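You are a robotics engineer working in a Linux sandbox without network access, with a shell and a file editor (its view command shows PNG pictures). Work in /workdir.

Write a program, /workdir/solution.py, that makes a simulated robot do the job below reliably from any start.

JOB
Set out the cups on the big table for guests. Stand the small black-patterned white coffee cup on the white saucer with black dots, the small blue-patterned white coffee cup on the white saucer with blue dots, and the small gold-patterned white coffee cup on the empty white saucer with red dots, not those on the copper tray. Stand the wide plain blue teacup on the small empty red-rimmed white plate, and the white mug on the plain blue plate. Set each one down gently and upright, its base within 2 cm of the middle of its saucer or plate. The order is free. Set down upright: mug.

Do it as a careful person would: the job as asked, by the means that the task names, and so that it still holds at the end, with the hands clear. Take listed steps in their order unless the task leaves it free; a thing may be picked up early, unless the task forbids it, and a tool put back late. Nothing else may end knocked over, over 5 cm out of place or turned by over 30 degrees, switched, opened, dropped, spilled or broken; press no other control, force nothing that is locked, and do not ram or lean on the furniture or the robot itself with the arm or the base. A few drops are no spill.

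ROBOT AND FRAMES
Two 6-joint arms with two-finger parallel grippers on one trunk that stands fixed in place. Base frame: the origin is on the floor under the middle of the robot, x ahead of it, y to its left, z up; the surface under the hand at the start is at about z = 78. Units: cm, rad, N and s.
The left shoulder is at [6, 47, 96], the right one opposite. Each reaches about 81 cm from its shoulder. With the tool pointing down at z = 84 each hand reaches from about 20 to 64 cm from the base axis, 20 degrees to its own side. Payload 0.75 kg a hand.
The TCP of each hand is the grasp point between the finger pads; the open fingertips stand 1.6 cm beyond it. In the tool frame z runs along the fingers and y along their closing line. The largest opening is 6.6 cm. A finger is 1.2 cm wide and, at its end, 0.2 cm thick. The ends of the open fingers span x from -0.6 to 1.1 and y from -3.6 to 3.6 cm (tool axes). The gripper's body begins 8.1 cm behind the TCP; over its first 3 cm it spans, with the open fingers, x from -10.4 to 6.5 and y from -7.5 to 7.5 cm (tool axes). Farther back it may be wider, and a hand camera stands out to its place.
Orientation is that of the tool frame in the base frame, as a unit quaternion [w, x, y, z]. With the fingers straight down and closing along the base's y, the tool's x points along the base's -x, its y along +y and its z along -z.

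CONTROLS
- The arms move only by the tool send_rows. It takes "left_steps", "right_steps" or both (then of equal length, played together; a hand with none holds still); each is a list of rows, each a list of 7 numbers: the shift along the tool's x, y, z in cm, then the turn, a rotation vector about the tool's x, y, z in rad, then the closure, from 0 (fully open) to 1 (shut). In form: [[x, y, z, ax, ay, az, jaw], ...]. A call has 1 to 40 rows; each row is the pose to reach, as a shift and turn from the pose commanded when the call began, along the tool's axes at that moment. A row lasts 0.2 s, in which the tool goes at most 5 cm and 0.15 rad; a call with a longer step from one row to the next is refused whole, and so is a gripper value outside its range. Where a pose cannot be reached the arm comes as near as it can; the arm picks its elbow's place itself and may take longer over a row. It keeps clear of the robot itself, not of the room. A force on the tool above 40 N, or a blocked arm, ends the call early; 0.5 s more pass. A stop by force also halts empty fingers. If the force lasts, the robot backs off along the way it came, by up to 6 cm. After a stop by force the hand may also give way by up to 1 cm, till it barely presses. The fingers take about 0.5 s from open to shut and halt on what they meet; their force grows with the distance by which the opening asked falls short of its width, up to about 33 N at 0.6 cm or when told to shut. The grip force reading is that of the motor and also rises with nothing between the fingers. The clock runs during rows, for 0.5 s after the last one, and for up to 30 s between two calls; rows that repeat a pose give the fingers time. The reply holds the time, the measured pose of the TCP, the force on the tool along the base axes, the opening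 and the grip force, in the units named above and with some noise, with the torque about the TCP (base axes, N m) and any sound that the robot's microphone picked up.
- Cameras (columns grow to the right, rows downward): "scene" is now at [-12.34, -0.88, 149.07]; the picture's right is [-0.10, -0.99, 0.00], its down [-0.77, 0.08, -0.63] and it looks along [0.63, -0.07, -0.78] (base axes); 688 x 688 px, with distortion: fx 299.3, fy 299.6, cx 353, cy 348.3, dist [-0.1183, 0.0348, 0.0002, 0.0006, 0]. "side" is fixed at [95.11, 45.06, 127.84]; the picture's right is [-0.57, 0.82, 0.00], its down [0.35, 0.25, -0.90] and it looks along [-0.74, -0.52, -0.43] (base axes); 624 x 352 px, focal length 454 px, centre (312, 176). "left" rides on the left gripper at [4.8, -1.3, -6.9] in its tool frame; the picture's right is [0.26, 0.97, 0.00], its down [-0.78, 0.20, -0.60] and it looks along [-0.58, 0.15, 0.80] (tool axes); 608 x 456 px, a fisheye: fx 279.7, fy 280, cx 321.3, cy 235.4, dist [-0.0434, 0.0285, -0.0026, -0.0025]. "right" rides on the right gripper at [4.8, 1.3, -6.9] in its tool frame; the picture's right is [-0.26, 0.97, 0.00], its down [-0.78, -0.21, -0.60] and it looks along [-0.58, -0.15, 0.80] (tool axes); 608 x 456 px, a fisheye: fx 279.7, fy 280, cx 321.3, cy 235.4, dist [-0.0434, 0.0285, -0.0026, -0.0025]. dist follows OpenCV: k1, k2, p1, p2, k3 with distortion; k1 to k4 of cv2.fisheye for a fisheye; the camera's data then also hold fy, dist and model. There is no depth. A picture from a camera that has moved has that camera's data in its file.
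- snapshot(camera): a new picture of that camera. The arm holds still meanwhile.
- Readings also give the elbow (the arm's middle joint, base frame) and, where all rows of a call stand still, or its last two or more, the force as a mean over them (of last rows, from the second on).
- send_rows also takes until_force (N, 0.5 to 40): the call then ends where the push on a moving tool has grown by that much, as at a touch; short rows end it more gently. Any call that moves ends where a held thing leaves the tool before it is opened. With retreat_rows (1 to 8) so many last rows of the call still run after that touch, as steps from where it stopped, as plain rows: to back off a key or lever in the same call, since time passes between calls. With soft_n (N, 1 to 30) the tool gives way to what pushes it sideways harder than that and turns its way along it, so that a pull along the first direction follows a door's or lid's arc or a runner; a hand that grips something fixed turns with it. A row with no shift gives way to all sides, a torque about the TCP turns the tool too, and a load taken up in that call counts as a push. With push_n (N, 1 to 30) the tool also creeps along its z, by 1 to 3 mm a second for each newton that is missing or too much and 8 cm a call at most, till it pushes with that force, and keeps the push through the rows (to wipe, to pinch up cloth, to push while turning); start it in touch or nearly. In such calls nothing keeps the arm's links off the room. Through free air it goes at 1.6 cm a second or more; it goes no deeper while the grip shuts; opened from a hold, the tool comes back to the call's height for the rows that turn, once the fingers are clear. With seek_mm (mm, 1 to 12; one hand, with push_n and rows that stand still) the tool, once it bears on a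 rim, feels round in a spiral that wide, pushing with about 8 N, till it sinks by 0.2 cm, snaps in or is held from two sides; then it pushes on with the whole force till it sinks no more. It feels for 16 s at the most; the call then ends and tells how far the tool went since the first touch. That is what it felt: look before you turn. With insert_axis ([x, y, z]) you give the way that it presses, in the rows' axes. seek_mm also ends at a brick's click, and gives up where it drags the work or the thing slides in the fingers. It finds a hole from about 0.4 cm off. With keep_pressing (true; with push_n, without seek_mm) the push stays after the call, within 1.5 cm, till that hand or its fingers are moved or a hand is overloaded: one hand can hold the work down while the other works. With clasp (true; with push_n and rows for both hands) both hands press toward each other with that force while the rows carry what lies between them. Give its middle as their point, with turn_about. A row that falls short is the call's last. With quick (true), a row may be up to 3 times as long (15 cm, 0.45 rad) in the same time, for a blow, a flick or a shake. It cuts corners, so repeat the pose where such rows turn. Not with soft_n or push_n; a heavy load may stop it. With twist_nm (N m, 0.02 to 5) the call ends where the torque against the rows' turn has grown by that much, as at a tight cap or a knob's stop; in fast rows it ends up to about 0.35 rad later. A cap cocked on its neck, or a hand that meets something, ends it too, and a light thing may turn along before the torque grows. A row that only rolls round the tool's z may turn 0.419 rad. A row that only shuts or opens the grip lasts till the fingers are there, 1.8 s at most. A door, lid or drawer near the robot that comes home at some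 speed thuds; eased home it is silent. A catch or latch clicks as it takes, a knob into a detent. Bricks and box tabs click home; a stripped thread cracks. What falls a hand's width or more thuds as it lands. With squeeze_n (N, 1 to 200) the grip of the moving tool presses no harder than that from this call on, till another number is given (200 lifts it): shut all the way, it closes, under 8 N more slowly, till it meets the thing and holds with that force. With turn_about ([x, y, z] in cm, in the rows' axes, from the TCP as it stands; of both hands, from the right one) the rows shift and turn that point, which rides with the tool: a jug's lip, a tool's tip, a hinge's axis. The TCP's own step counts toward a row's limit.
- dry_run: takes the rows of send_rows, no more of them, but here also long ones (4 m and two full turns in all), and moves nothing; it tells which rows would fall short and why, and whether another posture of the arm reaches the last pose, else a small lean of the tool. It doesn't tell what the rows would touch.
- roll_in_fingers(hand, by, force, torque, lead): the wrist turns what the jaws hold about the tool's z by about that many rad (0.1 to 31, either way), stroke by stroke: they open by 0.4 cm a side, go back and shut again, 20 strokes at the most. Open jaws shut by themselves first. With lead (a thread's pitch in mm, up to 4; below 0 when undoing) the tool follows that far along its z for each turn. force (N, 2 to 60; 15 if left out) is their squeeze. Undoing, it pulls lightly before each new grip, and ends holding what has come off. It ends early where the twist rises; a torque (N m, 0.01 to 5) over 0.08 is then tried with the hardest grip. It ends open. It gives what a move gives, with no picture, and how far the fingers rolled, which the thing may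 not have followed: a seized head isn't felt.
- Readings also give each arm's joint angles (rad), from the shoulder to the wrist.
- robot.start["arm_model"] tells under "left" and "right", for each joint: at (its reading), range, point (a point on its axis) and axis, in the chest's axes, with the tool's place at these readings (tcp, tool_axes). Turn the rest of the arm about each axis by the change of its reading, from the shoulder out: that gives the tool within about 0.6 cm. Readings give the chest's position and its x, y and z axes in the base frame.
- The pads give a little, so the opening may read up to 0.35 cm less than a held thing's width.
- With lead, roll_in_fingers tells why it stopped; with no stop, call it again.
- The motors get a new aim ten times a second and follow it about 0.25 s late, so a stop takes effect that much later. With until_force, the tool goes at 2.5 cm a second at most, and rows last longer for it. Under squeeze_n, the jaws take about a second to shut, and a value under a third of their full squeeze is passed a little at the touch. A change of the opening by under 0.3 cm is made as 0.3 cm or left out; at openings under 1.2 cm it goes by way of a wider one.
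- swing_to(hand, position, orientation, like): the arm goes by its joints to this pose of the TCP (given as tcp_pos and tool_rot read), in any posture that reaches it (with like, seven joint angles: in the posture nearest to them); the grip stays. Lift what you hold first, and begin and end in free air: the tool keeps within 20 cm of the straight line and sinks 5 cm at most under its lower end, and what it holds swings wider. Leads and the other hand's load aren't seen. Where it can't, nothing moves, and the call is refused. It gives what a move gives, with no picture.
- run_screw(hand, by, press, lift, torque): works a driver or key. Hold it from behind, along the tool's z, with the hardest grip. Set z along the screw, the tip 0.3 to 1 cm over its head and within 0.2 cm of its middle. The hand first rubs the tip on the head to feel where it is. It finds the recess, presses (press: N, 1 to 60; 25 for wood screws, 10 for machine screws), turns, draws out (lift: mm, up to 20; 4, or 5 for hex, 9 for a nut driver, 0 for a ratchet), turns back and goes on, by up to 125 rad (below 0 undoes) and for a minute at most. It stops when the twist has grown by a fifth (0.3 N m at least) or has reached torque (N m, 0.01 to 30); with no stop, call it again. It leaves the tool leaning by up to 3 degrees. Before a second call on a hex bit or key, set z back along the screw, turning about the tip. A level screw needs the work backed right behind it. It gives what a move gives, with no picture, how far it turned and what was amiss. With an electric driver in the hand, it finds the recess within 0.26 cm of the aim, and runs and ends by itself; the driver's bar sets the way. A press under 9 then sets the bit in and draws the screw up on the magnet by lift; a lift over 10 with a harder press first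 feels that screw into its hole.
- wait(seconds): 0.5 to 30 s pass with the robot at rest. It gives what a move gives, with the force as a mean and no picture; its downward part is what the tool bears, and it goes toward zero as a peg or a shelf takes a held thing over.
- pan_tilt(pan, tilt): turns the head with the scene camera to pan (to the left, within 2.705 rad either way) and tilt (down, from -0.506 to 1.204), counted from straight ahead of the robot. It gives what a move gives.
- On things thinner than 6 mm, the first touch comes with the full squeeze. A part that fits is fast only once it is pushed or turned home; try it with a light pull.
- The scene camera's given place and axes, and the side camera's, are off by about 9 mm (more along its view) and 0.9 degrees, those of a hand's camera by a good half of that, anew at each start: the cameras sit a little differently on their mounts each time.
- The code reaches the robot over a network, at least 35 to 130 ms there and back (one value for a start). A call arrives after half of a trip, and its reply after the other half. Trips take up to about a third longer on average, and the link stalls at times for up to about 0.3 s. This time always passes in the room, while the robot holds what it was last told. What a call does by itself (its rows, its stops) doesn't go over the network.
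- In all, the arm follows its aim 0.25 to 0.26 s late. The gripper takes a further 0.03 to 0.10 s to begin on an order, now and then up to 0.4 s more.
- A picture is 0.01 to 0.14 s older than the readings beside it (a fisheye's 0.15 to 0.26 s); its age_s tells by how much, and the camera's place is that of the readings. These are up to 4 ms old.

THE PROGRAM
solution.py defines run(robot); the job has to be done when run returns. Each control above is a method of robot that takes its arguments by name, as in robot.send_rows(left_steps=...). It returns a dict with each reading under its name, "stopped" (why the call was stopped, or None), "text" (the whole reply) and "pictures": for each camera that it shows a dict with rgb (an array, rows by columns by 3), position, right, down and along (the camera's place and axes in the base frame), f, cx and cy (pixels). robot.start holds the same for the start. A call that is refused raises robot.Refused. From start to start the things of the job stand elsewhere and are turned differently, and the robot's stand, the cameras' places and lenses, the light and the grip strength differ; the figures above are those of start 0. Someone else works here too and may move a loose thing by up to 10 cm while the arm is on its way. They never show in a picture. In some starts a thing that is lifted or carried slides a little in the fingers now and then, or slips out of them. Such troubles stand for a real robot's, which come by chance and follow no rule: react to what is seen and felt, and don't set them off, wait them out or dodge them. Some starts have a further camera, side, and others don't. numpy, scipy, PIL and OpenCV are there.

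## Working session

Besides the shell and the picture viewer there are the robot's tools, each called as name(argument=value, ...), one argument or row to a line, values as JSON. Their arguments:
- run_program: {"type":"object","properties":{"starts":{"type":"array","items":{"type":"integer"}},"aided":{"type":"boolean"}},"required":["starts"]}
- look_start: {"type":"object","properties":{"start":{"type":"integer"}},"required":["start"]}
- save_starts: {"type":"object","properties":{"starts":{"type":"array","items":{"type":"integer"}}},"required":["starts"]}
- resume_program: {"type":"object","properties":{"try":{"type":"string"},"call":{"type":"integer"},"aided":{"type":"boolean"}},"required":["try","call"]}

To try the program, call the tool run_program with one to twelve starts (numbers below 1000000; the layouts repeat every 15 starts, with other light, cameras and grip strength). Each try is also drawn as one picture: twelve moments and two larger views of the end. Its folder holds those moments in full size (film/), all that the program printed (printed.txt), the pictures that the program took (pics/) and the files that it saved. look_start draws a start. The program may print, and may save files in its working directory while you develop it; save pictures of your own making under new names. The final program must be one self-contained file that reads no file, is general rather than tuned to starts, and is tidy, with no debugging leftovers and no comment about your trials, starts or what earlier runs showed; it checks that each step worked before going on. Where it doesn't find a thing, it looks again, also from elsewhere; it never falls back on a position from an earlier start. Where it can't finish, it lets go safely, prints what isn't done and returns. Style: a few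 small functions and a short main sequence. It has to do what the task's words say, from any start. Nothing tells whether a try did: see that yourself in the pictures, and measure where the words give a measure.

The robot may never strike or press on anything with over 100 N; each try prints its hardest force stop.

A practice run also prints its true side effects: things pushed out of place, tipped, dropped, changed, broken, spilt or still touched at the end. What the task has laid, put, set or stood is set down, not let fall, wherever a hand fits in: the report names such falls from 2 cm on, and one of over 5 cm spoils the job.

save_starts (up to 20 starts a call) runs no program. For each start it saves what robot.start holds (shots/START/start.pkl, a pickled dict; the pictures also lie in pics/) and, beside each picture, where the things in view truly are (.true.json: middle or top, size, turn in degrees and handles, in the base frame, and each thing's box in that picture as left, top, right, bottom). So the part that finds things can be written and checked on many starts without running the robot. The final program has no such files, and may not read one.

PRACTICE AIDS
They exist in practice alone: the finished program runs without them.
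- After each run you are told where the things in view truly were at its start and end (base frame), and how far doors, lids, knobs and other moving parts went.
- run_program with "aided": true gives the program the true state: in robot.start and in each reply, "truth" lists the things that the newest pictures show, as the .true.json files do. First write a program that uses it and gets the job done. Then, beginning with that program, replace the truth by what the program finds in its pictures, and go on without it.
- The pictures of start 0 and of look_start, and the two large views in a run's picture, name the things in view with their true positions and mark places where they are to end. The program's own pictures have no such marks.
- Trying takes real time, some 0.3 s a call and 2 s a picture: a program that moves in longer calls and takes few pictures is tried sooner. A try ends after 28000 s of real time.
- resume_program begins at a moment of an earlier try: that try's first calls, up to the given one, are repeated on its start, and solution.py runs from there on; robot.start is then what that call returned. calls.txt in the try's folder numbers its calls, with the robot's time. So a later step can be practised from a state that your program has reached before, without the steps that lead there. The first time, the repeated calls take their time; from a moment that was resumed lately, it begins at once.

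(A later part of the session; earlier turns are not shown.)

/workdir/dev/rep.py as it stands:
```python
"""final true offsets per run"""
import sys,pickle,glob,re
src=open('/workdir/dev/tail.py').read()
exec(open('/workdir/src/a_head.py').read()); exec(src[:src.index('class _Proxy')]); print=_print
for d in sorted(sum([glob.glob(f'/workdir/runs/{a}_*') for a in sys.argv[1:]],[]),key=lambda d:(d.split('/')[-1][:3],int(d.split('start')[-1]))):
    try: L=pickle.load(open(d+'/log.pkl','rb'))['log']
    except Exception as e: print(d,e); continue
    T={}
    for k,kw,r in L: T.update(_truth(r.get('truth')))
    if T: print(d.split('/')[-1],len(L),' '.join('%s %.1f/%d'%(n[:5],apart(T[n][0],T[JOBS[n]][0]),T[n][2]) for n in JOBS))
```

run_program(
  starts=[34,54,55,56,57,58,59,60,61,62,63,64],
  aided=true,
)

```text
start 34: the program ran to its end; ended at 281 s after 152 calls; force stops 0; side effects: none; picture: runs/017_start34/film.png
truly, at the start (base frame, cm): black patterned coffee cup middle [24.9, 5.9, 80.6], turned 172.0 degrees; black patterned coffee saucer middle [38.7, 4.6, 78.8], turned 179.0 degrees; blue patterned coffee cup middle [24.2, 18.5, 80.6], turned -165.0 degrees; blue patterned coffee saucer middle [43.0, -7.3, 78.8], turned -90.0 degrees; gold patterned coffee cup middle [24.2, -7.9, 80.6], turned -95.0 degrees; tea saucer middle [43.0, 16.7, 78.8], turned -90.0 degrees; teacup middle [24.9, -20.1, 81.1], turned -90.0 degrees; meze plate middle [41.0, -21.0, 79.0], turned -90.0 degrees; mug middle [29.7, 32.3, 82.3], turned -90.0 degrees; blue dessert plate middle [43.0, 32.0, 79.0], turned -90.0 degrees; cherry stoner plunger middle [56.5, 34.0, 96.2], slid to -0.0 (shut 0.0, open 4.6); cherry middle [54.8, 20.1, 79.7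], turned -36.0 degrees; cherry middle [56.9, 22.1, 79.7], turned 52.0 degrees; cherry middle [57.1, 17.9, 79.7], turned 27.0 degrees; cherry dish middle [57.0, 20.0, 79.0], turned -90.0 degrees; cherry middle [58.7, 20.0, 79.7], turned -13.0 degrees
truly, at the end (base frame, cm): black patterned coffee cup middle [39.3, 3.7, 81.1], turned -72.0 degrees; black patterned coffee saucer middle [38.7, 4.6, 78.8], turned 179.0 degrees; blue patterned coffee cup middle [43.4, -8.1, 81.1], turned -64.0 degrees; blue patterned coffee saucer middle [43.0, -7.3, 78.8], turned -90.0 degrees; gold patterned coffee cup middle [43.8, 16.2, 81.1], turned -37.0 degrees; tea saucer middle [43.0, 16.7, 78.8], turned -90.0 degrees; teacup middle [40.9, -22.3, 81.8], turned -87.0 degrees; meze plate middle [41.0, -21.0, 79.0], turned -90.0 degrees; mug middle [43.5, 30.5, 83.0], turned -68.0 degrees; blue dessert plate middle [43.0, 32.0, 79.0], turned -90.0 degrees; cherry stoner plunger middle [56.5, 34.0, 96.2], slid to -0.0 (shut 0.0, open 4.6); walnut middle [53.2, -42.8, 79.9], turned -97.0 degrees; walnut middle [57.0, -40.9, 79.8], turned -179.0 degrees; wooden walnut bowl middle [57.0, -43.7, 80.1], turned -90.0 degrees; walnut middle [57.6, -46.5, 79.9], turned 1.0 degrees; cherry stoner middle [58.0, 34.0, 84.5], turned -90.0 degrees
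truly, parts that move: cherry stoner plunger slides from 0 (shut) to 46 (open) mm: -0 at the start, -0 to -0 on the way, -0 at the end

start 54: the program ran to its end; ended at 321 s after 174 calls; force stops 0; side effects: none; picture: runs/017_start54/film.png
truly, at the start (base frame, cm): black patterned coffee cup middle [31.4, -0.5, 80.6], turned 122.0 degrees; black patterned coffee saucer middle [43.0, -0.3, 78.8], turned -90.0 degrees; blue patterned coffee cup middle [30.6, 13.8, 80.6], turned -172.0 degrees; blue patterned coffee saucer middle [44.5, -11.5, 78.8], turned -180.0 degrees; gold patterned coffee cup middle [27.4, -14.4, 80.6], turned 95.0 degrees; tea saucer middle [43.0, 11.7, 78.8], turned -90.0 degrees; teacup middle [24.1, -35.8, 81.1], turned -90.0 degrees; meze plate middle [41.1, -28.1, 79.0], turned -83.0 degrees; mug middle [22.6, 28.9, 82.3], turned -90.0 degrees; blue dessert plate middle [38.1, 32.5, 79.0], turned 68.0 degrees; cherry stoner plunger middle [56.5, 29.0, 96.2], slid to -0.0 (shut 0.0, open 4.6); cherry middle [54.8, 15.1, 79.7], turned -36.0 degrees; cherry middle [56.9, 17.1, 79.7], turned 52.0 degrees; cherry stoner middle [58.0, 29.0, 84.5], turned -90.0 degrees; sugar cube middle [55.0, -19.1, 79.1], turned -91.0 degrees; cherry middle [57.1, 12.9, 79.7], turned 27.0 degrees
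truly, at the end (base frame, cm): black patterned coffee cup middle [42.9, 1.2, 81.1], turned 87.0 degrees; black patterned coffee saucer middle [43.0, -0.3, 78.8], turned -90.0 degrees; blue patterned coffee cup middle [44.8, -12.6, 81.1], turned -93.0 degrees; blue patterned coffee saucer middle [44.5, -11.5, 78.8], turned -180.0 degrees; gold patterned coffee cup middle [43.2, 12.8, 81.1], turned 70.0 degrees; tea saucer middle [43.0, 11.7, 78.8], turned -90.0 degrees; teacup middle [41.4, -29.3, 81.8], turned -72.0 degrees; meze plate middle [41.1, -28.1, 79.0], turned -83.0 degrees; mug middle [38.0, 30.4, 83.0], turned -97.0 degrees; blue dessert plate middle [38.1, 32.5, 79.0], turned 68.0 degrees; cherry stoner plunger middle [56.5, 29.0, 96.2], slid to -0.0 (shut 0.0, open 4.6); walnut middle [53.2, -47.8, 79.9], turned -97.0 degrees; brass mortar middle [56.0, 54.0, 82.3], turned -90.0 degrees; walnut middle [57.0, -45.9, 79.8], turned -179.0 degrees; wooden walnut bowl middle [57.0, -48.7, 80.1], turned -90.0 degrees; walnut middle [57.6, -51.5, 79.9], turned 1.0 degrees
truly, parts that move: cherry stoner plunger slides from 0 (shut) to 46 (open) mm: -0 at the start, -0 to -0 on the way, -0 at the end

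start 55: the program ran to its end; ended at 253 s after 138 calls; force stops 0; side effects: none; picture: runs/017_start55/film.png
truly, at the start (base frame, cm): black patterned coffee cup middle [28.4, -0.6, 80.6], turned 80.0 degrees; black patterned coffee saucer middle [43.0, -0.3, 78.8], turned -90.0 degrees; blue patterned coffee cup middle [26.9, 9.9, 80.6], turned 157.0 degrees; blue patterned coffee saucer middle [43.0, -12.3, 78.8], turned -90.0 degrees; gold patterned coffee cup middle [30.2, -11.0, 80.6], turned -179.0 degrees; tea saucer middle [43.0, 11.7, 78.8], turned -90.0 degrees; teacup middle [26.2, -34.3, 81.1], turned -90.0 degrees; meze plate middle [39.3, -27.6, 79.0], turned -90.0 degrees; mug middle [29.0, 24.1, 82.3], turned -90.0 degrees; blue dessert plate middle [43.0, 27.0, 79.0], turned -90.0 degrees; sugar cube middle [55.0, -22.9, 79.1], turned -90.0 degrees; sugar cube middle [55.0, -21.0, 79.1], turned -92.0 degrees; sugar cube middle [55.0, -19.1, 79.1], turned -91.0 degrees; sugar bowl middle [56.0, -21.2, 79.8], turned -90.0 degrees; sugar cube middle [57.0, -22.9, 79.1], turned -92.0 degrees; sugar cube middle [57.0, -21.0, 79.1], turned -93.0 degrees
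truly, at the end (base frame, cm): black patterned coffee cup middle [43.9, 1.5, 81.1], turned 32.0 degrees; black patterned coffee saucer middle [43.0, -0.3, 78.8], turned -90.0 degrees; blue patterned coffee cup middle [43.1, -10.9, 81.1], turned 105.0 degrees; blue patterned coffee saucer middle [43.0, -12.3, 78.8], turned -90.0 degrees; gold patterned coffee cup middle [42.8, 10.5, 81.1], turned -84.0 degrees; tea saucer middle [43.0, 11.7, 78.8], turned -90.0 degrees; teacup middle [39.4, -28.7, 81.8], turned -87.0 degrees; meze plate middle [39.3, -27.6, 79.0], turned -90.0 degrees; mug middle [43.2, 25.7, 83.0], turned -66.0 degrees; blue dessert plate middle [43.0, 27.0, 79.0], turned -90.0 degrees; cherry stoner plunger middle [56.5, 29.0, 96.2], slid to -0.0 (shut 0.0, open 4.6); walnut middle [53.2, -47.8, 79.9], turned -97.0 degrees; walnut middle [57.0, -45.9, 79.8], turned -179.0 degrees; brass mortar middle [56.0, 54.0, 82.3], turned -90.0 degrees; wooden walnut bowl middle [57.0, -48.7, 80.1], turned -90.0 degrees; walnut middle [57.6, -51.5, 79.9], turned 1.0 degrees
truly, parts that move: cherry stoner plunger slides from 0 (shut) to 46 (open) mm: -0 at the start, -0 to -0 on the way, -0 at the end

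start 56: the program ran to its end; ended at 244 s after 132 calls; force stops 0; side effects: none; picture: runs/017_start56/film.png
truly, at the start (base frame, cm): black patterned coffee cup middle [24.2, 3.2, 80.6], turned 67.0 degrees; black patterned coffee saucer middle [39.6, 5.0, 78.8], turned -86.0 degrees; blue patterned coffee cup middle [29.0, 14.9, 80.6], turned -90.0 degrees; blue patterned coffee saucer middle [43.0, -7.3, 78.8], turned -90.0 degrees; gold patterned coffee cup middle [26.7, -8.3, 80.6], turned 89.0 degrees; tea saucer middle [43.0, 16.7, 78.8], turned -90.0 degrees; teacup middle [23.0, -21.8, 81.1], turned -90.0 degrees; meze plate middle [41.0, -21.0, 79.0], turned -90.0 degrees; mug middle [23.6, 25.8, 82.3], turned -90.0 degrees; blue dessert plate middle [43.0, 32.0, 79.0], turned -90.0 degrees; sugar cube middle [55.0, -14.1, 79.1], turned -91.0 degrees; sugar cube middle [55.0, -16.0, 79.1], turned -92.0 degrees; sugar cube middle [55.0, -17.9, 79.1], turned -90.0 degrees; sugar bowl middle [56.0, -16.2, 79.8], turned -90.0 degrees; sugar cube middle [57.0, -14.1, 79.1], turned -93.0 degrees; sugar cube middle [57.0, -16.0, 79.1], turned -93.0 degrees
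truly, at the end (base frame, cm): black patterned coffee cup middle [40.4, 5.7, 81.1], turned 22.0 degrees; black patterned coffee saucer middle [39.6, 5.0, 78.8], turned -86.0 degrees; blue patterned coffee cup middle [42.7, -7.6, 81.1], turned -74.0 degrees; blue patterned coffee saucer middle [43.0, -7.3, 78.8], turned -90.0 degrees; gold patterned coffee cup middle [43.3, 18.4, 81.1], turned 74.0 degrees; tea saucer middle [43.0, 16.7, 78.8], turned -90.0 degrees; teacup middle [41.3, -22.1, 81.8], turned -73.0 degrees; meze plate middle [41.0, -21.0, 79.0], turned -90.0 degrees; mug middle [43.8, 30.5, 83.0], turned -64.0 degrees; blue dessert plate middle [43.0, 32.0, 79.0], turned -90.0 degrees; cherry stoner plunger middle [56.5, 34.0, 96.2], slid to -0.0 (shut 0.0, open 4.6); walnut middle [53.2, -42.8, 79.9], turned -97.0 degrees; walnut middle [57.0, -40.9, 79.8], turned -179.0 degrees; wooden walnut bowl middle [57.0, -43.7, 80.1], turned -90.0 degrees; walnut middle [57.6, -46.5, 79.9], turned 1.0 degrees; cherry stoner middle [58.0, 34.0, 84.5], turned -90.0 degrees
truly, parts that move: cherry stoner plunger slides from 0 (shut) to 46 (open) mm: -0 at the start, -0 to -0 on the way, -0 at the end

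start 57: the program ran to its end; ended at 309 s after 168 calls; force stops 0; side effects: none; picture: runs/017_start57/film.png
truly, at the start (base frame, cm): black patterned coffee cup middle [25.9, -2.0, 80.6], turned -18.0 degrees; black patterned coffee saucer middle [43.0, -0.3, 78.8], turned -90.0 degrees; blue patterned coffee cup middle [24.5, 8.3, 80.6], turned -39.0 degrees; blue patterned coffee saucer middle [43.0, -12.3, 78.8], turned -90.0 degrees; gold patterned coffee cup middle [31.6, -12.6, 80.6], turned 169.0 degrees; tea saucer middle [39.4, 11.8, 78.8], turned 7.0 degrees; teacup middle [25.3, -32.5, 81.1], turned -90.0 degrees; meze plate middle [41.0, -26.0, 79.0], turned -90.0 degrees; mug middle [24.3, 26.2, 82.3], turned -90.0 degrees; blue dessert plate middle [43.0, 27.0, 79.0], turned -90.0 degrees; cherry stoner plunger middle [56.5, 29.0, 96.2], slid to -0.0 (shut 0.0, open 4.6); cherry middle [54.8, 15.1, 79.7], turned -36.0 degrees; cherry middle [56.9, 17.1, 79.7], turned 52.0 degrees; cherry middle [57.1, 12.9, 79.7], turned 27.0 degrees; cherry dish middle [57.0, 15.0, 79.0], turned -90.0 degrees; cherry stoner middle [58.0, 29.0, 84.5], turned -90.0 degrees
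truly, at the end (base frame, cm): black patterned coffee cup middle [43.4, 0.0, 81.1], turned 2.0 degrees; black patterned coffee saucer middle [43.0, -0.3, 78.8], turned -90.0 degrees; blue patterned coffee cup middle [43.0, -13.0, 81.1], turned -52.0 degrees; blue patterned coffee saucer middle [43.0, -12.3, 78.8], turned -90.0 degrees; gold patterned coffee cup middle [38.3, 12.5, 81.1], turned 133.0 degrees; tea saucer middle [39.4, 11.8, 78.8], turned 7.0 degrees; teacup middle [40.9, -27.2, 81.8], turned -88.0 degrees; meze plate middle [41.0, -26.0, 79.0], turned -90.0 degrees; mug middle [43.6, 25.5, 83.0], turned -64.0 degrees; blue dessert plate middle [43.0, 27.0, 79.0], turned -90.0 degrees; cherry stoner plunger middle [56.5, 29.0, 96.2], slid to -0.0 (shut 0.0, open 4.6); walnut middle [53.2, -47.8, 79.9], turned -97.0 degrees; brass mortar middle [56.0, 54.0, 82.3], turned -90.0 degrees; walnut middle [57.0, -45.9, 79.8], turned -179.0 degrees; wooden walnut bowl middle [57.0, -48.7, 80.1], turned -90.0 degrees; walnut middle [57.6, -51.5, 79.9], turned 1.0 degrees
truly, parts that move: cherry stoner plunger slides from 0 (shut) to 46 (open) mm: -0 at the start, -0 to -0 on the way, -0 at the end
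blue cup: it is no longer where it was

start 58: the program ran to its end; ended at 305 s after 165 calls; force stops 0; side effects: none; picture: runs/017_start58/film.png
truly, at the start (base frame, cm): black patterned coffee cup middle [23.8, 3.5, 80.6], turned 152.0 degrees; black patterned coffee saucer middle [43.0, 4.7, 78.8], turned -90.0 degrees; blue patterned coffee cup middle [25.0, 15.1, 80.6], turned -179.0 degrees; blue patterned coffee saucer middle [43.0, -7.3, 78.8], turned -90.0 degrees; gold patterned coffee cup middle [25.7, -6.9, 80.6], turned -43.0 degrees; tea saucer middle [43.0, 16.7, 78.8], turned -90.0 degrees; teacup middle [24.0, -22.2, 81.1], turned -90.0 degrees; meze plate middle [41.0, -21.0, 79.0], turned -90.0 degrees; mug middle [27.0, 36.0, 82.3], turned -90.0 degrees; blue dessert plate middle [43.0, 32.0, 79.0], turned -90.0 degrees; cherry stoner plunger middle [56.5, 34.0, 96.2], slid to -0.0 (shut 0.0, open 4.6); cherry stoner middle [58.0, 34.0, 84.5], turned -90.0 degrees; sugar cube middle [55.0, -14.1, 79.1], turned -91.0 degrees; sugar cube middle [55.0, -16.0, 79.1], turned -92.0 degrees; cherry middle [54.8, 20.1, 79.7], turned -36.0 degrees; sugar cube middle [55.0, -17.9, 79.1], turned -90.0 degrees
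truly, at the end (base frame, cm): black patterned coffee cup middle [42.1, 4.5, 81.1], turned -138.0 degrees; black patterned coffee saucer middle [43.0, 4.7, 78.8], turned -90.0 degrees; blue patterned coffee cup middle [42.1, -7.1, 81.1], turned 138.0 degrees; blue patterned coffee saucer middle [43.0, -7.3, 78.8], turned -90.0 degrees; gold patterned coffee cup middle [44.2, 16.4, 81.1], turned -20.0 degrees; tea saucer middle [43.0, 16.7, 78.8], turned -90.0 degrees; teacup middle [41.2, -22.0, 81.8], turned -72.0 degrees; meze plate middle [41.0, -21.0, 79.0], turned -90.0 degrees; mug middle [43.8, 29.9, 83.0], turned -68.0 degrees; blue dessert plate middle [43.0, 32.0, 79.0], turned -90.0 degrees; cherry stoner plunger middle [56.5, 34.0, 96.2], slid to -0.0 (shut 0.0, open 4.6); walnut middle [53.2, -42.8, 79.9], turned -97.0 degrees; walnut middle [57.0, -40.9, 79.8], turned -179.0 degrees; wooden walnut bowl middle [57.0, -43.7, 80.1], turned -90.0 degrees; walnut middle [57.6, -46.5, 79.9], turned 1.0 degrees; cherry stoner middle [58.0, 34.0, 84.5], turned -90.0 degrees
truly, parts that move: cherry stoner plunger slides from 0 (shut) to 46 (open) mm: -0 at the start, -0 to -0 on the way, -0 at the end
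black cup: it is no longer where it was

start 59: the program ran to its end; ended at 318 s after 165 calls; force stops 0; side effects: none; picture: runs/017_start59/film.png
truly, at the start (base frame, cm): black patterned coffee cup middle [28.7, 1.1, 80.6], turned 2.0 degrees; black patterned coffee saucer middle [43.0, -0.3, 78.8], turned -90.0 degrees; blue patterned coffee cup middle [27.1, 14.2, 80.6], turned -3.0 degrees; blue patterned coffee saucer middle [43.0, -12.3, 78.8], turned -90.0 degrees; gold patterned coffee cup middle [23.7, -13.6, 80.6], turned 58.0 degrees; tea saucer middle [43.0, 11.7, 78.8], turned -90.0 degrees; teacup middle [27.0, -26.9, 81.1], turned -90.0 degrees; meze plate middle [41.0, -26.0, 79.0], turned -90.0 degrees; mug middle [27.6, 27.7, 82.3], turned -90.0 degrees; blue dessert plate middle [42.2, 31.2, 79.0], turned 177.0 degrees; cherry stoner plunger middle [56.5, 29.0, 96.2], slid to -0.0 (shut 0.0, open 4.6); sugar cube middle [55.0, -19.1, 79.1], turned -91.0 degrees; sugar cube middle [55.0, -21.0, 79.1], turned -92.0 degrees; cherry middle [54.8, 15.1, 79.7], turned -36.0 degrees; sugar cube middle [55.0, -22.9, 79.1], turned -90.0 degrees; sugar bowl middle [56.0, -21.2, 79.8], turned -90.0 degrees
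truly, at the end (base frame, cm): black patterned coffee cup middle [44.2, 0.8, 81.1], turned 26.0 degrees; black patterned coffee saucer middle [43.0, -0.3, 78.8], turned -90.0 degrees; blue patterned coffee cup middle [44.1, -12.6, 81.1], turned -32.0 degrees; blue patterned coffee saucer middle [43.0, -12.3, 78.8], turned -90.0 degrees; gold patterned coffee cup middle [43.2, 13.0, 81.1], turned 72.0 degrees; tea saucer middle [43.0, 11.7, 78.8], turned -90.0 degrees; teacup middle [41.1, -27.0, 81.8], turned -94.0 degrees; meze plate middle [41.0, -26.0, 79.0], turned -90.0 degrees; mug middle [43.1, 29.5, 83.0], turned -67.0 degrees; blue dessert plate middle [42.2, 31.2, 79.0], turned 177.0 degrees; cherry stoner plunger middle [56.5, 29.0, 96.2], slid to -0.0 (shut 0.0, open 4.6); walnut middle [53.2, -47.8, 79.9], turned -97.0 degrees; brass mortar middle [56.0, 54.0, 82.3], turned -90.0 degrees; walnut middle [57.0, -45.9, 79.8], turned -179.0 degrees; wooden walnut bowl middle [57.0, -48.7, 80.1], turned -90.0 degrees; walnut middle [57.6, -51.5, 79.9], turned 1.0 degrees
truly, parts that move: cherry stoner plunger slides from 0 (shut) to 46 (open) mm: -0 at the start, -0 to -0 on the way, -0 at the end
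blue cup: it is no longer where it was

start 60: the program ran to its end; ended at 248 s after 135 calls; force stops 0; side effects: none; picture: runs/017_start60/film.png
truly, at the start (base frame, cm): black patterned coffee cup middle [30.2, -1.2, 80.6], turned 18.0 degrees; black patterned coffee saucer middle [43.0, -0.3, 78.8], turned -90.0 degrees; blue patterned coffee cup middle [30.4, 10.2, 80.6], turned -127.0 degrees; blue patterned coffee saucer middle [43.0, -12.3, 78.8], turned -90.0 degrees; gold patterned coffee cup middle [28.7, -12.7, 80.6], turned -41.0 degrees; tea saucer middle [43.0, 11.7, 78.8], turned -90.0 degrees; teacup middle [25.3, -26.7, 81.1], turned -90.0 degrees; meze plate middle [41.0, -26.0, 79.0], turned -90.0 degrees; mug middle [27.6, 23.4, 82.3], turned -90.0 degrees; blue dessert plate middle [43.0, 27.0, 79.0], turned -90.0 degrees; cherry stoner plunger middle [56.5, 29.0, 96.2], slid to -0.0 (shut 0.0, open 4.6); cherry middle [54.8, 15.1, 79.7], turned -36.0 degrees; cherry middle [57.1, 12.9, 79.7], turned 27.0 degrees; cherry middle [56.9, 17.1, 79.7], turned 52.0 degrees; cherry dish middle [57.0, 15.0, 79.0], turned -90.0 degrees; cherry middle [58.7, 15.0, 79.7], turned -13.0 degrees
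truly, at the end (base frame, cm): black patterned coffee cup middle [44.4, 0.7, 81.1], turned 25.0 degrees; black patterned coffee saucer middle [43.0, -0.3, 78.8], turned -90.0 degrees; blue patterned coffee cup middle [41.8, -11.2, 81.1], turned 154.0 degrees; blue patterned coffee saucer middle [43.0, -12.3, 78.8], turned -90.0 degrees; gold patterned coffee cup middle [44.3, 11.6, 81.1], turned -37.0 degrees; tea saucer middle [43.0, 11.7, 78.8], turned -90.0 degrees; teacup middle [41.2, -27.1, 81.8], turned -78.0 degrees; meze plate middle [41.0, -26.0, 79.0], turned -90.0 degrees; mug middle [43.7, 25.5, 83.0], turned -64.0 degrees; blue dessert plate middle [43.0, 27.0, 79.0], turned -90.0 degrees; cherry stoner plunger middle [56.5, 29.0, 96.2], slid to -0.0 (shut 0.0, open 4.6); walnut middle [53.2, -47.8, 79.9], turned -97.0 degrees; walnut middle [57.0, -45.9, 79.8], turned -179.0 degrees; brass mortar middle [56.0, 54.0, 82.3], turned -90.0 degrees; wooden walnut bowl middle [57.0, -48.7, 80.1], turned -90.0 degrees; walnut middle [57.6, -51.5, 79.9], turned 1.0 degrees
truly, parts that move: cherry stoner plunger slides from 0 (shut) to 46 (open) mm: -0 at the start, -0 to -0 on the way, -0 at the end

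start 61: the program ran to its end; ended at 475 s after 238 calls; force stops 0; side effects: none; picture: runs/017_start61/film.png
truly, at the start (base frame, cm): black patterned coffee cup middle [28.2, -4.1, 80.6], turned -160.0 degrees; black patterned coffee saucer middle [42.5, -5.3, 78.8], turned 87.0 degrees; blue patterned coffee cup middle [32.8, 5.6, 80.6], turned -106.0 degrees; blue patterned coffee saucer middle [48.0, -17.3, 78.8], turned -90.0 degrees; gold patterned coffee cup middle [30.0, -22.3, 80.6], turned 106.0 degrees; tea saucer middle [48.0, 6.7, 78.8], turned -90.0 degrees; teacup middle [30.8, -38.6, 81.1], turned -90.0 degrees; meze plate middle [46.0, -31.0, 79.0], turned -90.0 degrees; mug middle [32.5, 19.7, 82.3], turned -90.0 degrees; blue dessert plate middle [48.0, 22.0, 79.0], turned -90.0 degrees; cherry stoner plunger middle [61.5, 24.0, 96.2], slid to -0.0 (shut 0.0, open 4.6); sugar cube middle [60.0, -24.1, 79.1], turned -91.0 degrees; cherry middle [59.8, 10.1, 79.7], turned -36.0 degrees; sugar cube middle [60.0, -26.0, 79.1], turned -92.0 degrees; sugar cube middle [60.0, -27.9, 79.1], turned -90.0 degrees; sugar bowl middle [61.0, -26.2, 79.8], turned -90.0 degrees
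truly, at the end (base frame, cm): black patterned coffee cup middle [42.1, -4.5, 81.1], turned 105.0 degrees; black patterned coffee saucer middle [42.5, -5.3, 78.8], turned 87.0 degrees; blue patterned coffee cup middle [47.7, -18.0, 81.1], turned -98.0 degrees; blue patterned coffee saucer middle [48.0, -17.3, 78.8], turned -90.0 degrees; gold patterned coffee cup middle [48.8, 7.4, 81.1], turned 34.0 degrees; tea saucer middle [48.0, 6.7, 78.8], turned -90.0 degrees; teacup middle [46.1, -32.2, 81.8], turned -88.0 degrees; meze plate middle [46.0, -31.0, 79.0], turned -90.0 degrees; mug middle [48.9, 20.2, 83.0], turned -64.0 degrees; blue dessert plate middle [48.0, 22.0, 79.0], turned -90.0 degrees; walnut middle [58.2, -52.8, 79.9], turned -97.0 degrees; brass mortar middle [61.0, 49.0, 82.3], turned -90.0 degrees; cherry stoner plunger middle [61.5, 24.0, 96.2], slid to -0.0 (shut 0.0, open 4.6); sugar cube middle [60.0, -27.9, 79.1], turned -90.0 degrees
truly, parts that move: cherry stoner plunger slides from 0 (shut) to 46 (open) mm: -0 at the start, -0 to -0 on the way, -0 at the end
black cup: it slid to the fingertips
black cup: it is no longer where it was
black cup: it slid to the fingertips

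start 62: the program ran to its end; ended at 314 s after 176 calls; force stops 0; side effects: none; picture: runs/017_start62/film.png
truly, at the start (base frame, cm): black patterned coffee cup middle [29.0, -1.1, 80.6], turned -90.0 degrees; black patterned coffee saucer middle [41.3, -0.5, 78.8], turned -176.0 degrees; blue patterned coffee cup middle [23.7, 8.4, 80.6], turned -118.0 degrees; blue patterned coffee saucer middle [43.0, -12.3, 78.8], turned -90.0 degrees; gold patterned coffee cup middle [24.9, -11.0, 80.6], turned -96.0 degrees; tea saucer middle [43.0, 11.7, 78.8], turned -90.0 degrees; teacup middle [25.9, -32.2, 81.1], turned -90.0 degrees; meze plate middle [40.3, -30.1, 79.0], turned 91.0 degrees; mug middle [29.2, 22.5, 82.3], turned -90.0 degrees; blue dessert plate middle [43.0, 27.0, 79.0], turned -90.0 degrees; sugar cube middle [55.0, -19.1, 79.1], turned -91.0 degrees; sugar cube middle [55.0, -21.0, 79.1], turned -92.0 degrees; sugar cube middle [55.0, -22.9, 79.1], turned -90.0 degrees; sugar bowl middle [56.0, -21.2, 79.8], turned -90.0 degrees; sugar cube middle [57.0, -19.1, 79.1], turned -93.0 degrees; pomegranate half middle [58.9, -8.0, 81.1], turned -90.0 degrees
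truly, at the end (base frame, cm): black patterned coffee cup middle [42.1, -1.4, 81.1], turned -23.0 degrees; black patterned coffee saucer middle [41.3, -0.5, 78.8], turned -176.0 degrees; blue patterned coffee cup middle [42.0, -11.9, 81.1], turned -176.0 degrees; blue patterned coffee saucer middle [43.0, -12.3, 78.8], turned -90.0 degrees; gold patterned coffee cup middle [43.8, 11.6, 81.1], turned -18.0 degrees; tea saucer middle [43.0, 11.7, 78.8], turned -90.0 degrees; teacup middle [40.4, -31.2, 81.8], turned -92.0 degrees; meze plate middle [40.3, -30.1, 79.0], turned 91.0 degrees; mug middle [43.6, 25.7, 83.0], turned -64.0 degrees; blue dessert plate middle [43.0, 27.0, 79.0], turned -90.0 degrees; cherry stoner plunger middle [56.5, 29.0, 96.2], slid to -0.0 (shut 0.0, open 4.6); walnut middle [53.2, -47.8, 79.9], turned -97.0 degrees; brass mortar middle [56.0, 54.0, 82.3], turned -90.0 degrees; walnut middle [57.0, -45.9, 79.8], turned -179.0 degrees; wooden walnut bowl middle [57.0, -48.7, 80.1], turned -90.0 degrees; walnut middle [57.6, -51.5, 79.9], turned 1.0 degrees
truly, parts that move: cherry stoner plunger slides from 0 (shut) to 46 (open) mm: -0 at the start, -0 to -0 on the way, -0 at the end
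black cup: it slid to the fingertips
gold cup: it slid to the fingertips

start 63: the program ran to its end; ended at 315 s after 164 calls; force stops 0; side effects: none; picture: runs/017_start63/film.png
truly, at the start (base frame, cm): black patterned coffee cup middle [29.0, -3.2, 80.6], turned 1.0 degrees; black patterned coffee saucer middle [43.0, -0.3, 78.8], turned -90.0 degrees; blue patterned coffee cup middle [26.6, 9.2, 80.6], turned -80.0 degrees; blue patterned coffee saucer middle [43.0, -12.3, 78.8], turned -90.0 degrees; gold patterned coffee cup middle [24.4, -12.1, 80.6], turned -41.0 degrees; tea saucer middle [43.0, 11.7, 78.8], turned -90.0 degrees; teacup middle [27.0, -38.1, 81.1], turned -90.0 degrees; meze plate middle [41.5, -31.0, 79.0], turned 2.0 degrees; mug middle [28.7, 34.6, 82.3], turned -90.0 degrees; blue dessert plate middle [43.0, 27.0, 79.0], turned -90.0 degrees; cherry stoner plunger middle [56.5, 29.0, 96.2], slid to -0.0 (shut 0.0, open 4.6); cherry middle [54.8, 15.1, 79.7], turned -36.0 degrees; cherry middle [56.9, 17.1, 79.7], turned 52.0 degrees; sugar cube middle [55.0, -19.1, 79.1], turned -91.0 degrees; cherry middle [57.1, 12.9, 79.7], turned 27.0 degrees; sugar cube middle [55.0, -21.0, 79.1], turned -92.0 degrees
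truly, at the end (base frame, cm): black patterned coffee cup middle [44.1, 0.1, 81.1], turned 5.0 degrees; black patterned coffee saucer middle [43.0, -0.3, 78.8], turned -90.0 degrees; blue patterned coffee cup middle [43.4, -13.0, 81.1], turned -59.0 degrees; blue patterned coffee saucer middle [43.0, -12.3, 78.8], turned -90.0 degrees; gold patterned coffee cup middle [43.9, 12.5, 81.1], turned 31.0 degrees; tea saucer middle [43.0, 11.7, 78.8], turned -90.0 degrees; teacup middle [41.5, -32.2, 81.8], turned -87.0 degrees; meze plate middle [41.5, -31.0, 79.0], turned 2.0 degrees; mug middle [43.5, 25.5, 83.0], turned -67.0 degrees; blue dessert plate middle [43.0, 27.0, 79.0], turned -90.0 degrees; cherry stoner plunger middle [56.5, 29.0, 96.2], slid to -0.0 (shut 0.0, open 4.6); walnut middle [53.2, -47.8, 79.9], turned -97.0 degrees; brass mortar middle [56.0, 54.0, 82.3], turned -90.0 degrees; walnut middle [57.0, -45.9, 79.8], turned -179.0 degrees; wooden walnut bowl middle [57.0, -48.7, 80.1], turned -90.0 degrees; walnut middle [57.6, -51.5, 79.9], turned 1.0 degrees
truly, parts that move: cherry stoner plunger slides from 0 (shut) to 46 (open) mm: -0 at the start, -0 to -0 on the way, -0 at the end
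gold cup: it is no longer where it was

start 64: the program ran to its end; ended at 299 s after 160 calls; force stops 0; side effects: none; picture: runs/017_start64/film.png
truly, at the start (base frame, cm): black patterned coffee cup middle [24.9, 5.9, 80.6], turned 172.0 degrees; black patterned coffee saucer middle [38.7, 4.6, 78.8], turned 179.0 degrees; blue patterned coffee cup middle [24.2, 18.5, 80.6], turned -165.0 degrees; blue patterned coffee saucer middle [43.0, -7.3, 78.8], turned -90.0 degrees; gold patterned coffee cup middle [24.2, -7.9, 80.6], turned -95.0 degrees; tea saucer middle [43.0, 16.7, 78.8], turned -90.0 degrees; teacup middle [24.9, -20.1, 81.1], turned -90.0 degrees; meze plate middle [41.0, -21.0, 79.0], turned -90.0 degrees; mug middle [29.7, 32.3, 82.3], turned -90.0 degrees; blue dessert plate middle [43.0, 32.0, 79.0], turned -90.0 degrees; sugar cube middle [55.0, -14.1, 79.1], turned -91.0 degrees; sugar cube middle [55.0, -16.0, 79.1], turned -92.0 degrees; pomegranate half middle [58.9, -3.0, 81.1], turned -90.0 degrees; sugar bowl middle [56.0, -16.2, 79.8], turned -90.0 degrees; sugar cube middle [55.0, -17.9, 79.1], turned -90.0 degrees; sugar cube middle [57.0, -14.1, 79.1], turned -93.0 degrees
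truly, at the end (base frame, cm): black patterned coffee cup middle [38.3, 3.8, 81.1], turned -136.0 degrees; black patterned coffee saucer middle [38.7, 4.6, 78.8], turned 179.0 degrees; blue patterned coffee cup middle [42.2, -6.2, 81.1], turned 137.0 degrees; blue patterned coffee saucer middle [43.0, -7.3, 78.8], turned -90.0 degrees; gold patterned coffee cup middle [43.8, 16.1, 81.1], turned -51.0 degrees; tea saucer middle [43.0, 16.7, 78.8], turned -90.0 degrees; teacup middle [41.2, -21.9, 81.8], turned -90.0 degrees; meze plate middle [41.0, -21.0, 79.0], turned -90.0 degrees; mug middle [43.2, 30.4, 83.0], turned -68.0 degrees; blue dessert plate middle [43.0, 32.0, 79.0], turned -90.0 degrees; cherry stoner plunger middle [56.5, 34.0, 96.2], slid to -0.0 (shut 0.0, open 4.6); walnut middle [53.2, -42.8, 79.9], turned -97.0 degrees; cherry stoner middle [58.0, 34.0, 84.5], turned -90.0 degrees; walnut middle [57.0, -40.9, 79.8], turned -179.0 degrees; wooden walnut bowl middle [57.0, -43.7, 80.1], turned -90.0 degrees; walnut middle [57.6, -46.5, 79.9], turned 1.0 degrees
truly, parts that move: cherry stoner plunger slides from 0 (shut) to 46 (open) mm: -0 at the start, -0 to -0 on the way, -0 at the end
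mug: it is no longer where it was
```

```bash
cd /workdir; python3 dev/rep.py 017; grep -h "load\|TRUTH\|PLAN black\|track\|set #\|black cup:" runs/017_start61/out.txt | cut -c1-200 | head -50
```

```text
017_start34 152 black 0.3/0 mug 0.1/0 teacu 0.2/0 blue  0.0/0 gold  0.1/0
017_start54 174 black 0.7/0 mug 0.5/0 teacu 0.1/0 blue  0.4/0 gold  0.3/0
017_start55 138 black 1.4/0 mug 0.5/0 teacu 0.2/0 blue  0.7/0 gold  0.5/0
017_start56 132 black 0.4/0 mug 0.1/0 teacu 0.2/0 blue  0.7/0 gold  0.9/0
017_start57 168 black 0.5/0 mug 0.1/0 teacu 0.2/0 blue  0.5/0 gold  0.5/0
017_start58 165 black 0.5/0 mug 0.6/0 teacu 0.3/0 blue  0.5/0 gold  0.4/0
017_start59 165 black 0.8/0 mug 0.4/0 teacu 0.4/0 blue  0.4/0 gold  0.5/0
017_start60 135 black 0.9/0 mug 0.1/0 teacu 0.2/0 blue  0.8/0 gold  0.7/0
017_start61 238 black 0.2/0 mug 0.4/0 teacu 0.1/0 blue  0.2/0 gold  0.2/0
017_start62 176 black 0.6/0 mug 0.2/0 teacu 0.2/0 blue  0.5/0 gold  0.2/0
017_start63 164 black 0.4/0 mug 0.1/0 teacu 0.1/0 blue  0.0/0 gold  0.4/0
017_start64 160 black 0.3/0 mug 0.4/0 teacu 0.4/0 blue  0.6/0 gold  0.3/0
PLAN black cup [29.05 -3.66 78.  ] right yaw 90 lean 10 -> dish [41.77 -5.42 78.  ]
   track #14 black cup 0.68 shift [ 0.29 -0.    0.  ] err [0.34 0.14 0.  ] tilt 0/0
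   track #17 black cup 0.59 shift [ 0.07 -0.02 -0.2 ] err [ 0.41  0.12 -0.19] tilt 0/0
   TRUTH moved black cup (array([29.  , -3.81, 78.  ]), -160.0, 0) -> (array([29.55, -2.99, 78.2 ]), -179.0, 5)
   load #22 0.51 gap 0.18 slide [-0.53 -0.37  2.01] turn 3 [29.78 -2.78 79.62] tilt 2 err [ 0.38 -0.05  0.02] tilt 2/3
black cup: it slid to the fingertips
PLAN black cup [29.59 -2.7  78.  ] right yaw 75 lean 10 -> dish [41.77 -5.42 78.  ]
   track #36 black cup 0.71 shift [0.2  0.06 0.03] err [0.34 0.07 0.03] tilt 0/0
   TRUTH moved black cup (array([29.45, -2.7 , 78.  ]), 180.0, 0) -> (array([32.55, -8.49, 78.  ]), 174.0, 0)
   track #39 black cup LOST 
black cup: it is no longer where it was
PLAN black cup [32.37 -8.53 78.  ] right yaw 75 lean 10 -> dish [41.76 -5.41 78.  ]
   track #58 black cup 0.71 shift [0.56 0.01 0.04] err [ 0.38 -0.03  0.04] tilt 0/0
   track #61 black cup 0.63 shift [ 0.   -0.04 -0.07] err [ 0.38 -0.08 -0.03] tilt 0/0
   load #66 0.60 gap 0.18 slide [ 0.08 -0.38  2.23] turn 3 [33.3  -8.36 79.61] tilt 3 err [ 0.31 -0.02  0.11] tilt 3/3
black cup: it slid to the fingertips
   track #80 mug 0.57 shift [ 0.18  0.27 -0.01] err [-0.11  0.02 -0.06] tilt 0/0
   track #83 mug 0.56 shift [ 0.05  0.1  -0.  ] err [-0.06  0.12 -0.07] tilt 0/0
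   load #88 0.51 gap 0.47 slide [ 0.07  0.44 -0.22] turn 3 [32.08 21.63 82.13] tilt 2 err [-0.07  0.21 -0.03] tilt 2/3
   load #91 0.54 gap 0.44 slide [-0.04 -0.04  0.05] turn 1 [47.48 21.16 82.17] tilt 1 err [-0.06  0.19  0.01] tilt 1/1
   track #91 blue plate 0.65 shift [ 0.88  0.59 -0.08] err [-0.01 -0.02 -0.03] tilt 0/0
   set #97 mug err [ 0.05  0.21 -0.  ] tilt 0/0 true offset [ 0.2  -0.36  0.8 ]
   track #103 teacup 0.73 shift [ 0.25 -0.39  0.  ] err [ 0.09 -0.17  0.  ] tilt 0/0
   track #106 teacup 0.71 shift [ 0.06 -0.02 -0.02] err [ 0.16 -0.19 -0.01] tilt 0/0
   load #111 0.66 gap 0.34 slide [-0.25  0.05  0.04] turn 2 [ 30.96 -37.19  82.18] tilt 2 err [ 0.23 -0.19 -0.02] tilt 2/1
   load #114 0.63 gap 0.34 slide [ 0.    0.02 -0.04] turn 1 [ 45.13 -30.45  81.99] tilt 1 err [ 0.19 -0.08 -0.01] tilt 1/1
   track #114 red-rimmed plate 0.77 shift [ 0.87 -0.48 -0.21] err [ 0.08 -0.03 -0.16] tilt 0/0
   set #120 teacup err [0.16 0.02 0.01] tilt 0/0 true offset [0.05 0.1  0.75]
   track #126 blue cup 0.64 shift [ 0.42  0.15 -0.02] err [ 0.3   0.28 -0.02] tilt 0/0
   track #129 blue cup 0.56 shift [-0.05 -0.09 -0.01] err [ 0.25  0.18 -0.03] tilt 0/0
   TRUTH moved blue cup (array([33.03,  6.42, 78.  ]), -106.0, 0) -> (array([32.91,  7.25, 78.1 ]), -84.0, 5)
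   load #134 0.34 gap 0.68 slide [-0.64  0.14  0.8 ] turn 5 [33.37  7.74 81.02] tilt 4 err [ 0.53  0.54 -0.68] tilt 4/4
   load #138 0.34 gap 0.62 slide [ 0.08  0.18 -0.21] turn 3 [ 46.89 -16.73  82.41] tilt 2 err [ 0.29  0.46 -0.5 ] tilt 2/1
   track #138 blue-dotted saucer 0.72 shift [ 0.74 -0.18 -0.08] err [-0.13  0.4  -0.08] tilt 0/0
   set #146 blue cup err [ 0.37  0.45 -0.5 ] tilt 0/0 true offset [-0.18  0.14  0.5 ]
   track #152 gold cup 0.68 shift [ 0.3  -0.33 -0.01] err [ 0.2  -0.33 -0.01] tilt 0/0
   track #155 gold cup 0.60 shift [ 0.06 -0.03 -0.01] err [ 0.26 -0.36 -0.03] tilt 0/0
   load #160 0.56 gap 0.21 slide [-0.11 -0.3   0.13] turn 2 [ 30.72 -23.84  82.06] tilt 2 err [ 0.24 -0.32 -0.15] tilt 2/2
   load #165 0.56 gap 0.21 slide [ 0.02 -0.01  0.02] turn 0 [28.35  1.12 82.12] tilt 0 err [ 0.27 -0.41 -0.18] tilt 0/1
   set #172 gold cup err [ 0.39 -0.44 -0.19] tilt 0/0 true offset [-19.9   -5.05   0.  ]
   track #178 gold cup 0.65 shift [ 0.08  0.58 -0.19] err [-0.05  0.3  -0.19] tilt 0/0
   track #181 gold cup 0.58 shift [ 0.03  0.11 -0.06] err [-0.03  0.41 -0.25] tilt 0/0
   load #186 0.47 gap 0.39 slide [-0.48 -0.37  0.11] turn 2 [28.35  2.16 81.58] tilt 3 err [ 0.06  0.38 -0.52] tilt 3/5
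   load #190 0.39 gap 0.39 slide [ 0.09  0.06 -0.02] turn 1 [46.95  6.83 82.4 ] tilt 1 err [ 0.04  0.17 -0.2 ] tilt 1/3
   track #190 red-dotted saucer 0.76 shift [ 0.82  0.38 -0.05] err [-0.15  0.53 -0.05] tilt 0/0
   set #197 gold cup err [-0.06  0.13 -0.01] tilt 0/0 true offset [0.1  0.22 0.5 ]
PLAN black cup [32.69 -8.49 78.  ] right yaw 60 lean 10 -> dish [41.78 -5.28 78.  ]
   track #216 black cup 0.69 shift [ 0.56  0.06 -0.01] err [ 0.33 -0.1  -0.01] tilt 0/0
   track #219 black cup 0.57 shift [ 0.07  0.01 -0.03] err [ 0.39 -0.09 -0.04] tilt 0/0
   load #224 0.55 gap 0.21 slide [-0.46 -0.33  0.47] turn 2 [33.85 -8.43 81.15] tilt 2 err [ 0.41 -0.11 -0.25] tilt 2/2
```

```bash
cd /workdir; sed -n 1,22p runs/017_start55/out.txt | cut -c1-220; grep -h "load" runs/017_start62/out.txt | cut -c1-200
```

```text
survey #4 missing - | scores [0.61 0.69 0.6  0.61 0.61 0.66 0.61 0.65 0.68 0.66] | set {}
   map err [2.34 2.41 2.66 2.68 2.62 2.75 2.32 2.27 2.22 2.28]
mount left [-0.48 -0.06  0.26] 0.70
skew left [-0.44  4.17 -0.86] [ 1.47 -1.12  0.31] 0.49
mount right [0.12 0.29 0.54] 0.68
skew right [-0.22 -1.17 -0.2 ] [ 1.51 -1.8   0.15] 0.54
survey #12 missing - | scores [0.61 0.69 0.61 0.61 0.61 0.66 0.6  0.65 0.68 0.65] | set {}
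   map err [0.36 0.61 0.63 0.6  0.54 0.66 0.49 0.19 0.13 0.24]
   pinch cost 3.6 left yaw -45 lean 20
PLAN black cup [28.37 -2.06 78.  ] left yaw -45 lean 20 -> dish [43.15 -0.42 78.  ]
   track #14 black cup 0.63 shift [-0.52 -1.12  0.36] err [-0.4  -1.75  0.36] tilt 0/0
   handle err 3 (was 3)
   pinch cost 3.7 left yaw -45 lean 20
   track #17 black cup 0.53 shift [-0.1   0.05 -0.09] err [-0.5  -1.69  0.27] tilt 0/0
   handle err 3 (was 3)
   load #22 0.36 gap 0.63 slide [-0.67 -0.21  0.2 ] turn 5 [28.45 -3.52 81.43] tilt 4 err [-0.26 -1.61 -0.17] tilt 4/8
   way [26.17 -5.29 85.72] [26.17 -5.29 86.61] [33.39 -3.1  86.64] [40.61 -0.91 86.67] [40.61 -0.91 86.67] yaw -74 lean 16
   load #26 0.34 gap 0.63 slide [-0.01 -0.02  0.01] turn 2 [43.19 -0.43 82.18] tilt 1 err [-0.15 -1.01 -0.52] tilt 1/3
   track #26 black-dotted saucer 0.75 shift [-0.47 -0.25 -0.18] err [-0.32 -0.36 -0.18] tilt 0/0
   set #35 black cup err [-0.3  -1.66 -0.63] tilt 0/5 true offset [0.04 1.11 0.6 ]
survey #39 missing - | scores [0.61 0.69 0.52 0.61 0.61 0.66 0.61 0.52 0.68 0.66] | set {'black cup': 1.1}
   map err [0.36 0.61 0.54 0.61 0.54 0.59 0.5  0.14 0.14 0.24]
   load #22 0.40 gap 0.25 slide [-0.4   0.2   2.03] turn 4 [29.66  1.07 79.72] tilt 3 err [-0.31  0.41  0.31] tilt 3/3
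   load #43 0.29 gap 0.53 slide [-0.64  0.11  0.71] turn 5 [30.74  1.73 81.14] tilt 5 err [ 0.18  0.62 -0.26] tilt 5/5
   load #47 0.26 gap 0.47 slide [-0.17 -0.11  0.49] turn 1 [41.19 -0.33 81.74] tilt 1 err [ 0.37  0.97 -0.66] tilt 1/0
   load #70 0.47 gap 0.40 slide [ 0.    0.43 -0.29] turn 3 [28.88 23.73 82.34] tilt 3 err [-0.02 -0.37 -0.12] tilt 3/3
   load #73 0.54 gap 0.40 slide [ 0.01 -0.05 -0.02] turn 1 [42.74 26.66 82.18] tilt 0 err [ 0.03 -0.25 -0.07] tilt 0/1
   load #93 0.63 gap 0.34 slide [0.2  0.17 0.01] turn 2 [ 25.32 -30.42  82.1 ] tilt 2 err [-0.39  0.34  0.09] tilt 2/0
   load #96 0.63 gap 0.34 slide [-0.02 -0.12  0.09] turn 1 [ 39.63 -31.05  82.15] tilt 0 err [-0.11  0.14 -0.05] tilt 0/2
   load #98 0.62 gap 0.34 slide [ 0.01  0.05 -0.07] turn 0 [ 40.28 -29.6   82.22] tilt 0 err [-0.15  0.19  0.02] tilt 0/3
   load #117 0.47 gap 0.43 slide [-0.38 -0.3   0.32] turn 3 [24.74  9.76 80.9 ] tilt 3 err [0.1  0.51 0.49] tilt 3/3
   load #121 0.41 gap 0.40 slide [0.01 0.1  0.04] turn 1 [ 42.47 -12.41  82.47] tilt 1 err [0.2  0.15 0.17] tilt 1/1
   load #141 0.36 gap 0.15 slide [0.85 0.48 2.17] turn 11 [ 25.54 -10.42  79.21] tilt 11 err [-1.11 -0.27  0.76] tilt 11/8
   load #162 0.53 gap 0.62 slide [-0.48  0.28  0.41] turn 5 [ 25.88 -11.69  81.09] tilt 4 err [-1.03 -0.73  0.18] tilt 4/5
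   load #166 0.33 gap 0.62 slide [0.06 0.01 0.05] turn 3 [42.87 11.61 82.49] tilt 3 err [-0.65 -0.92  0.09] tilt 3/1
```

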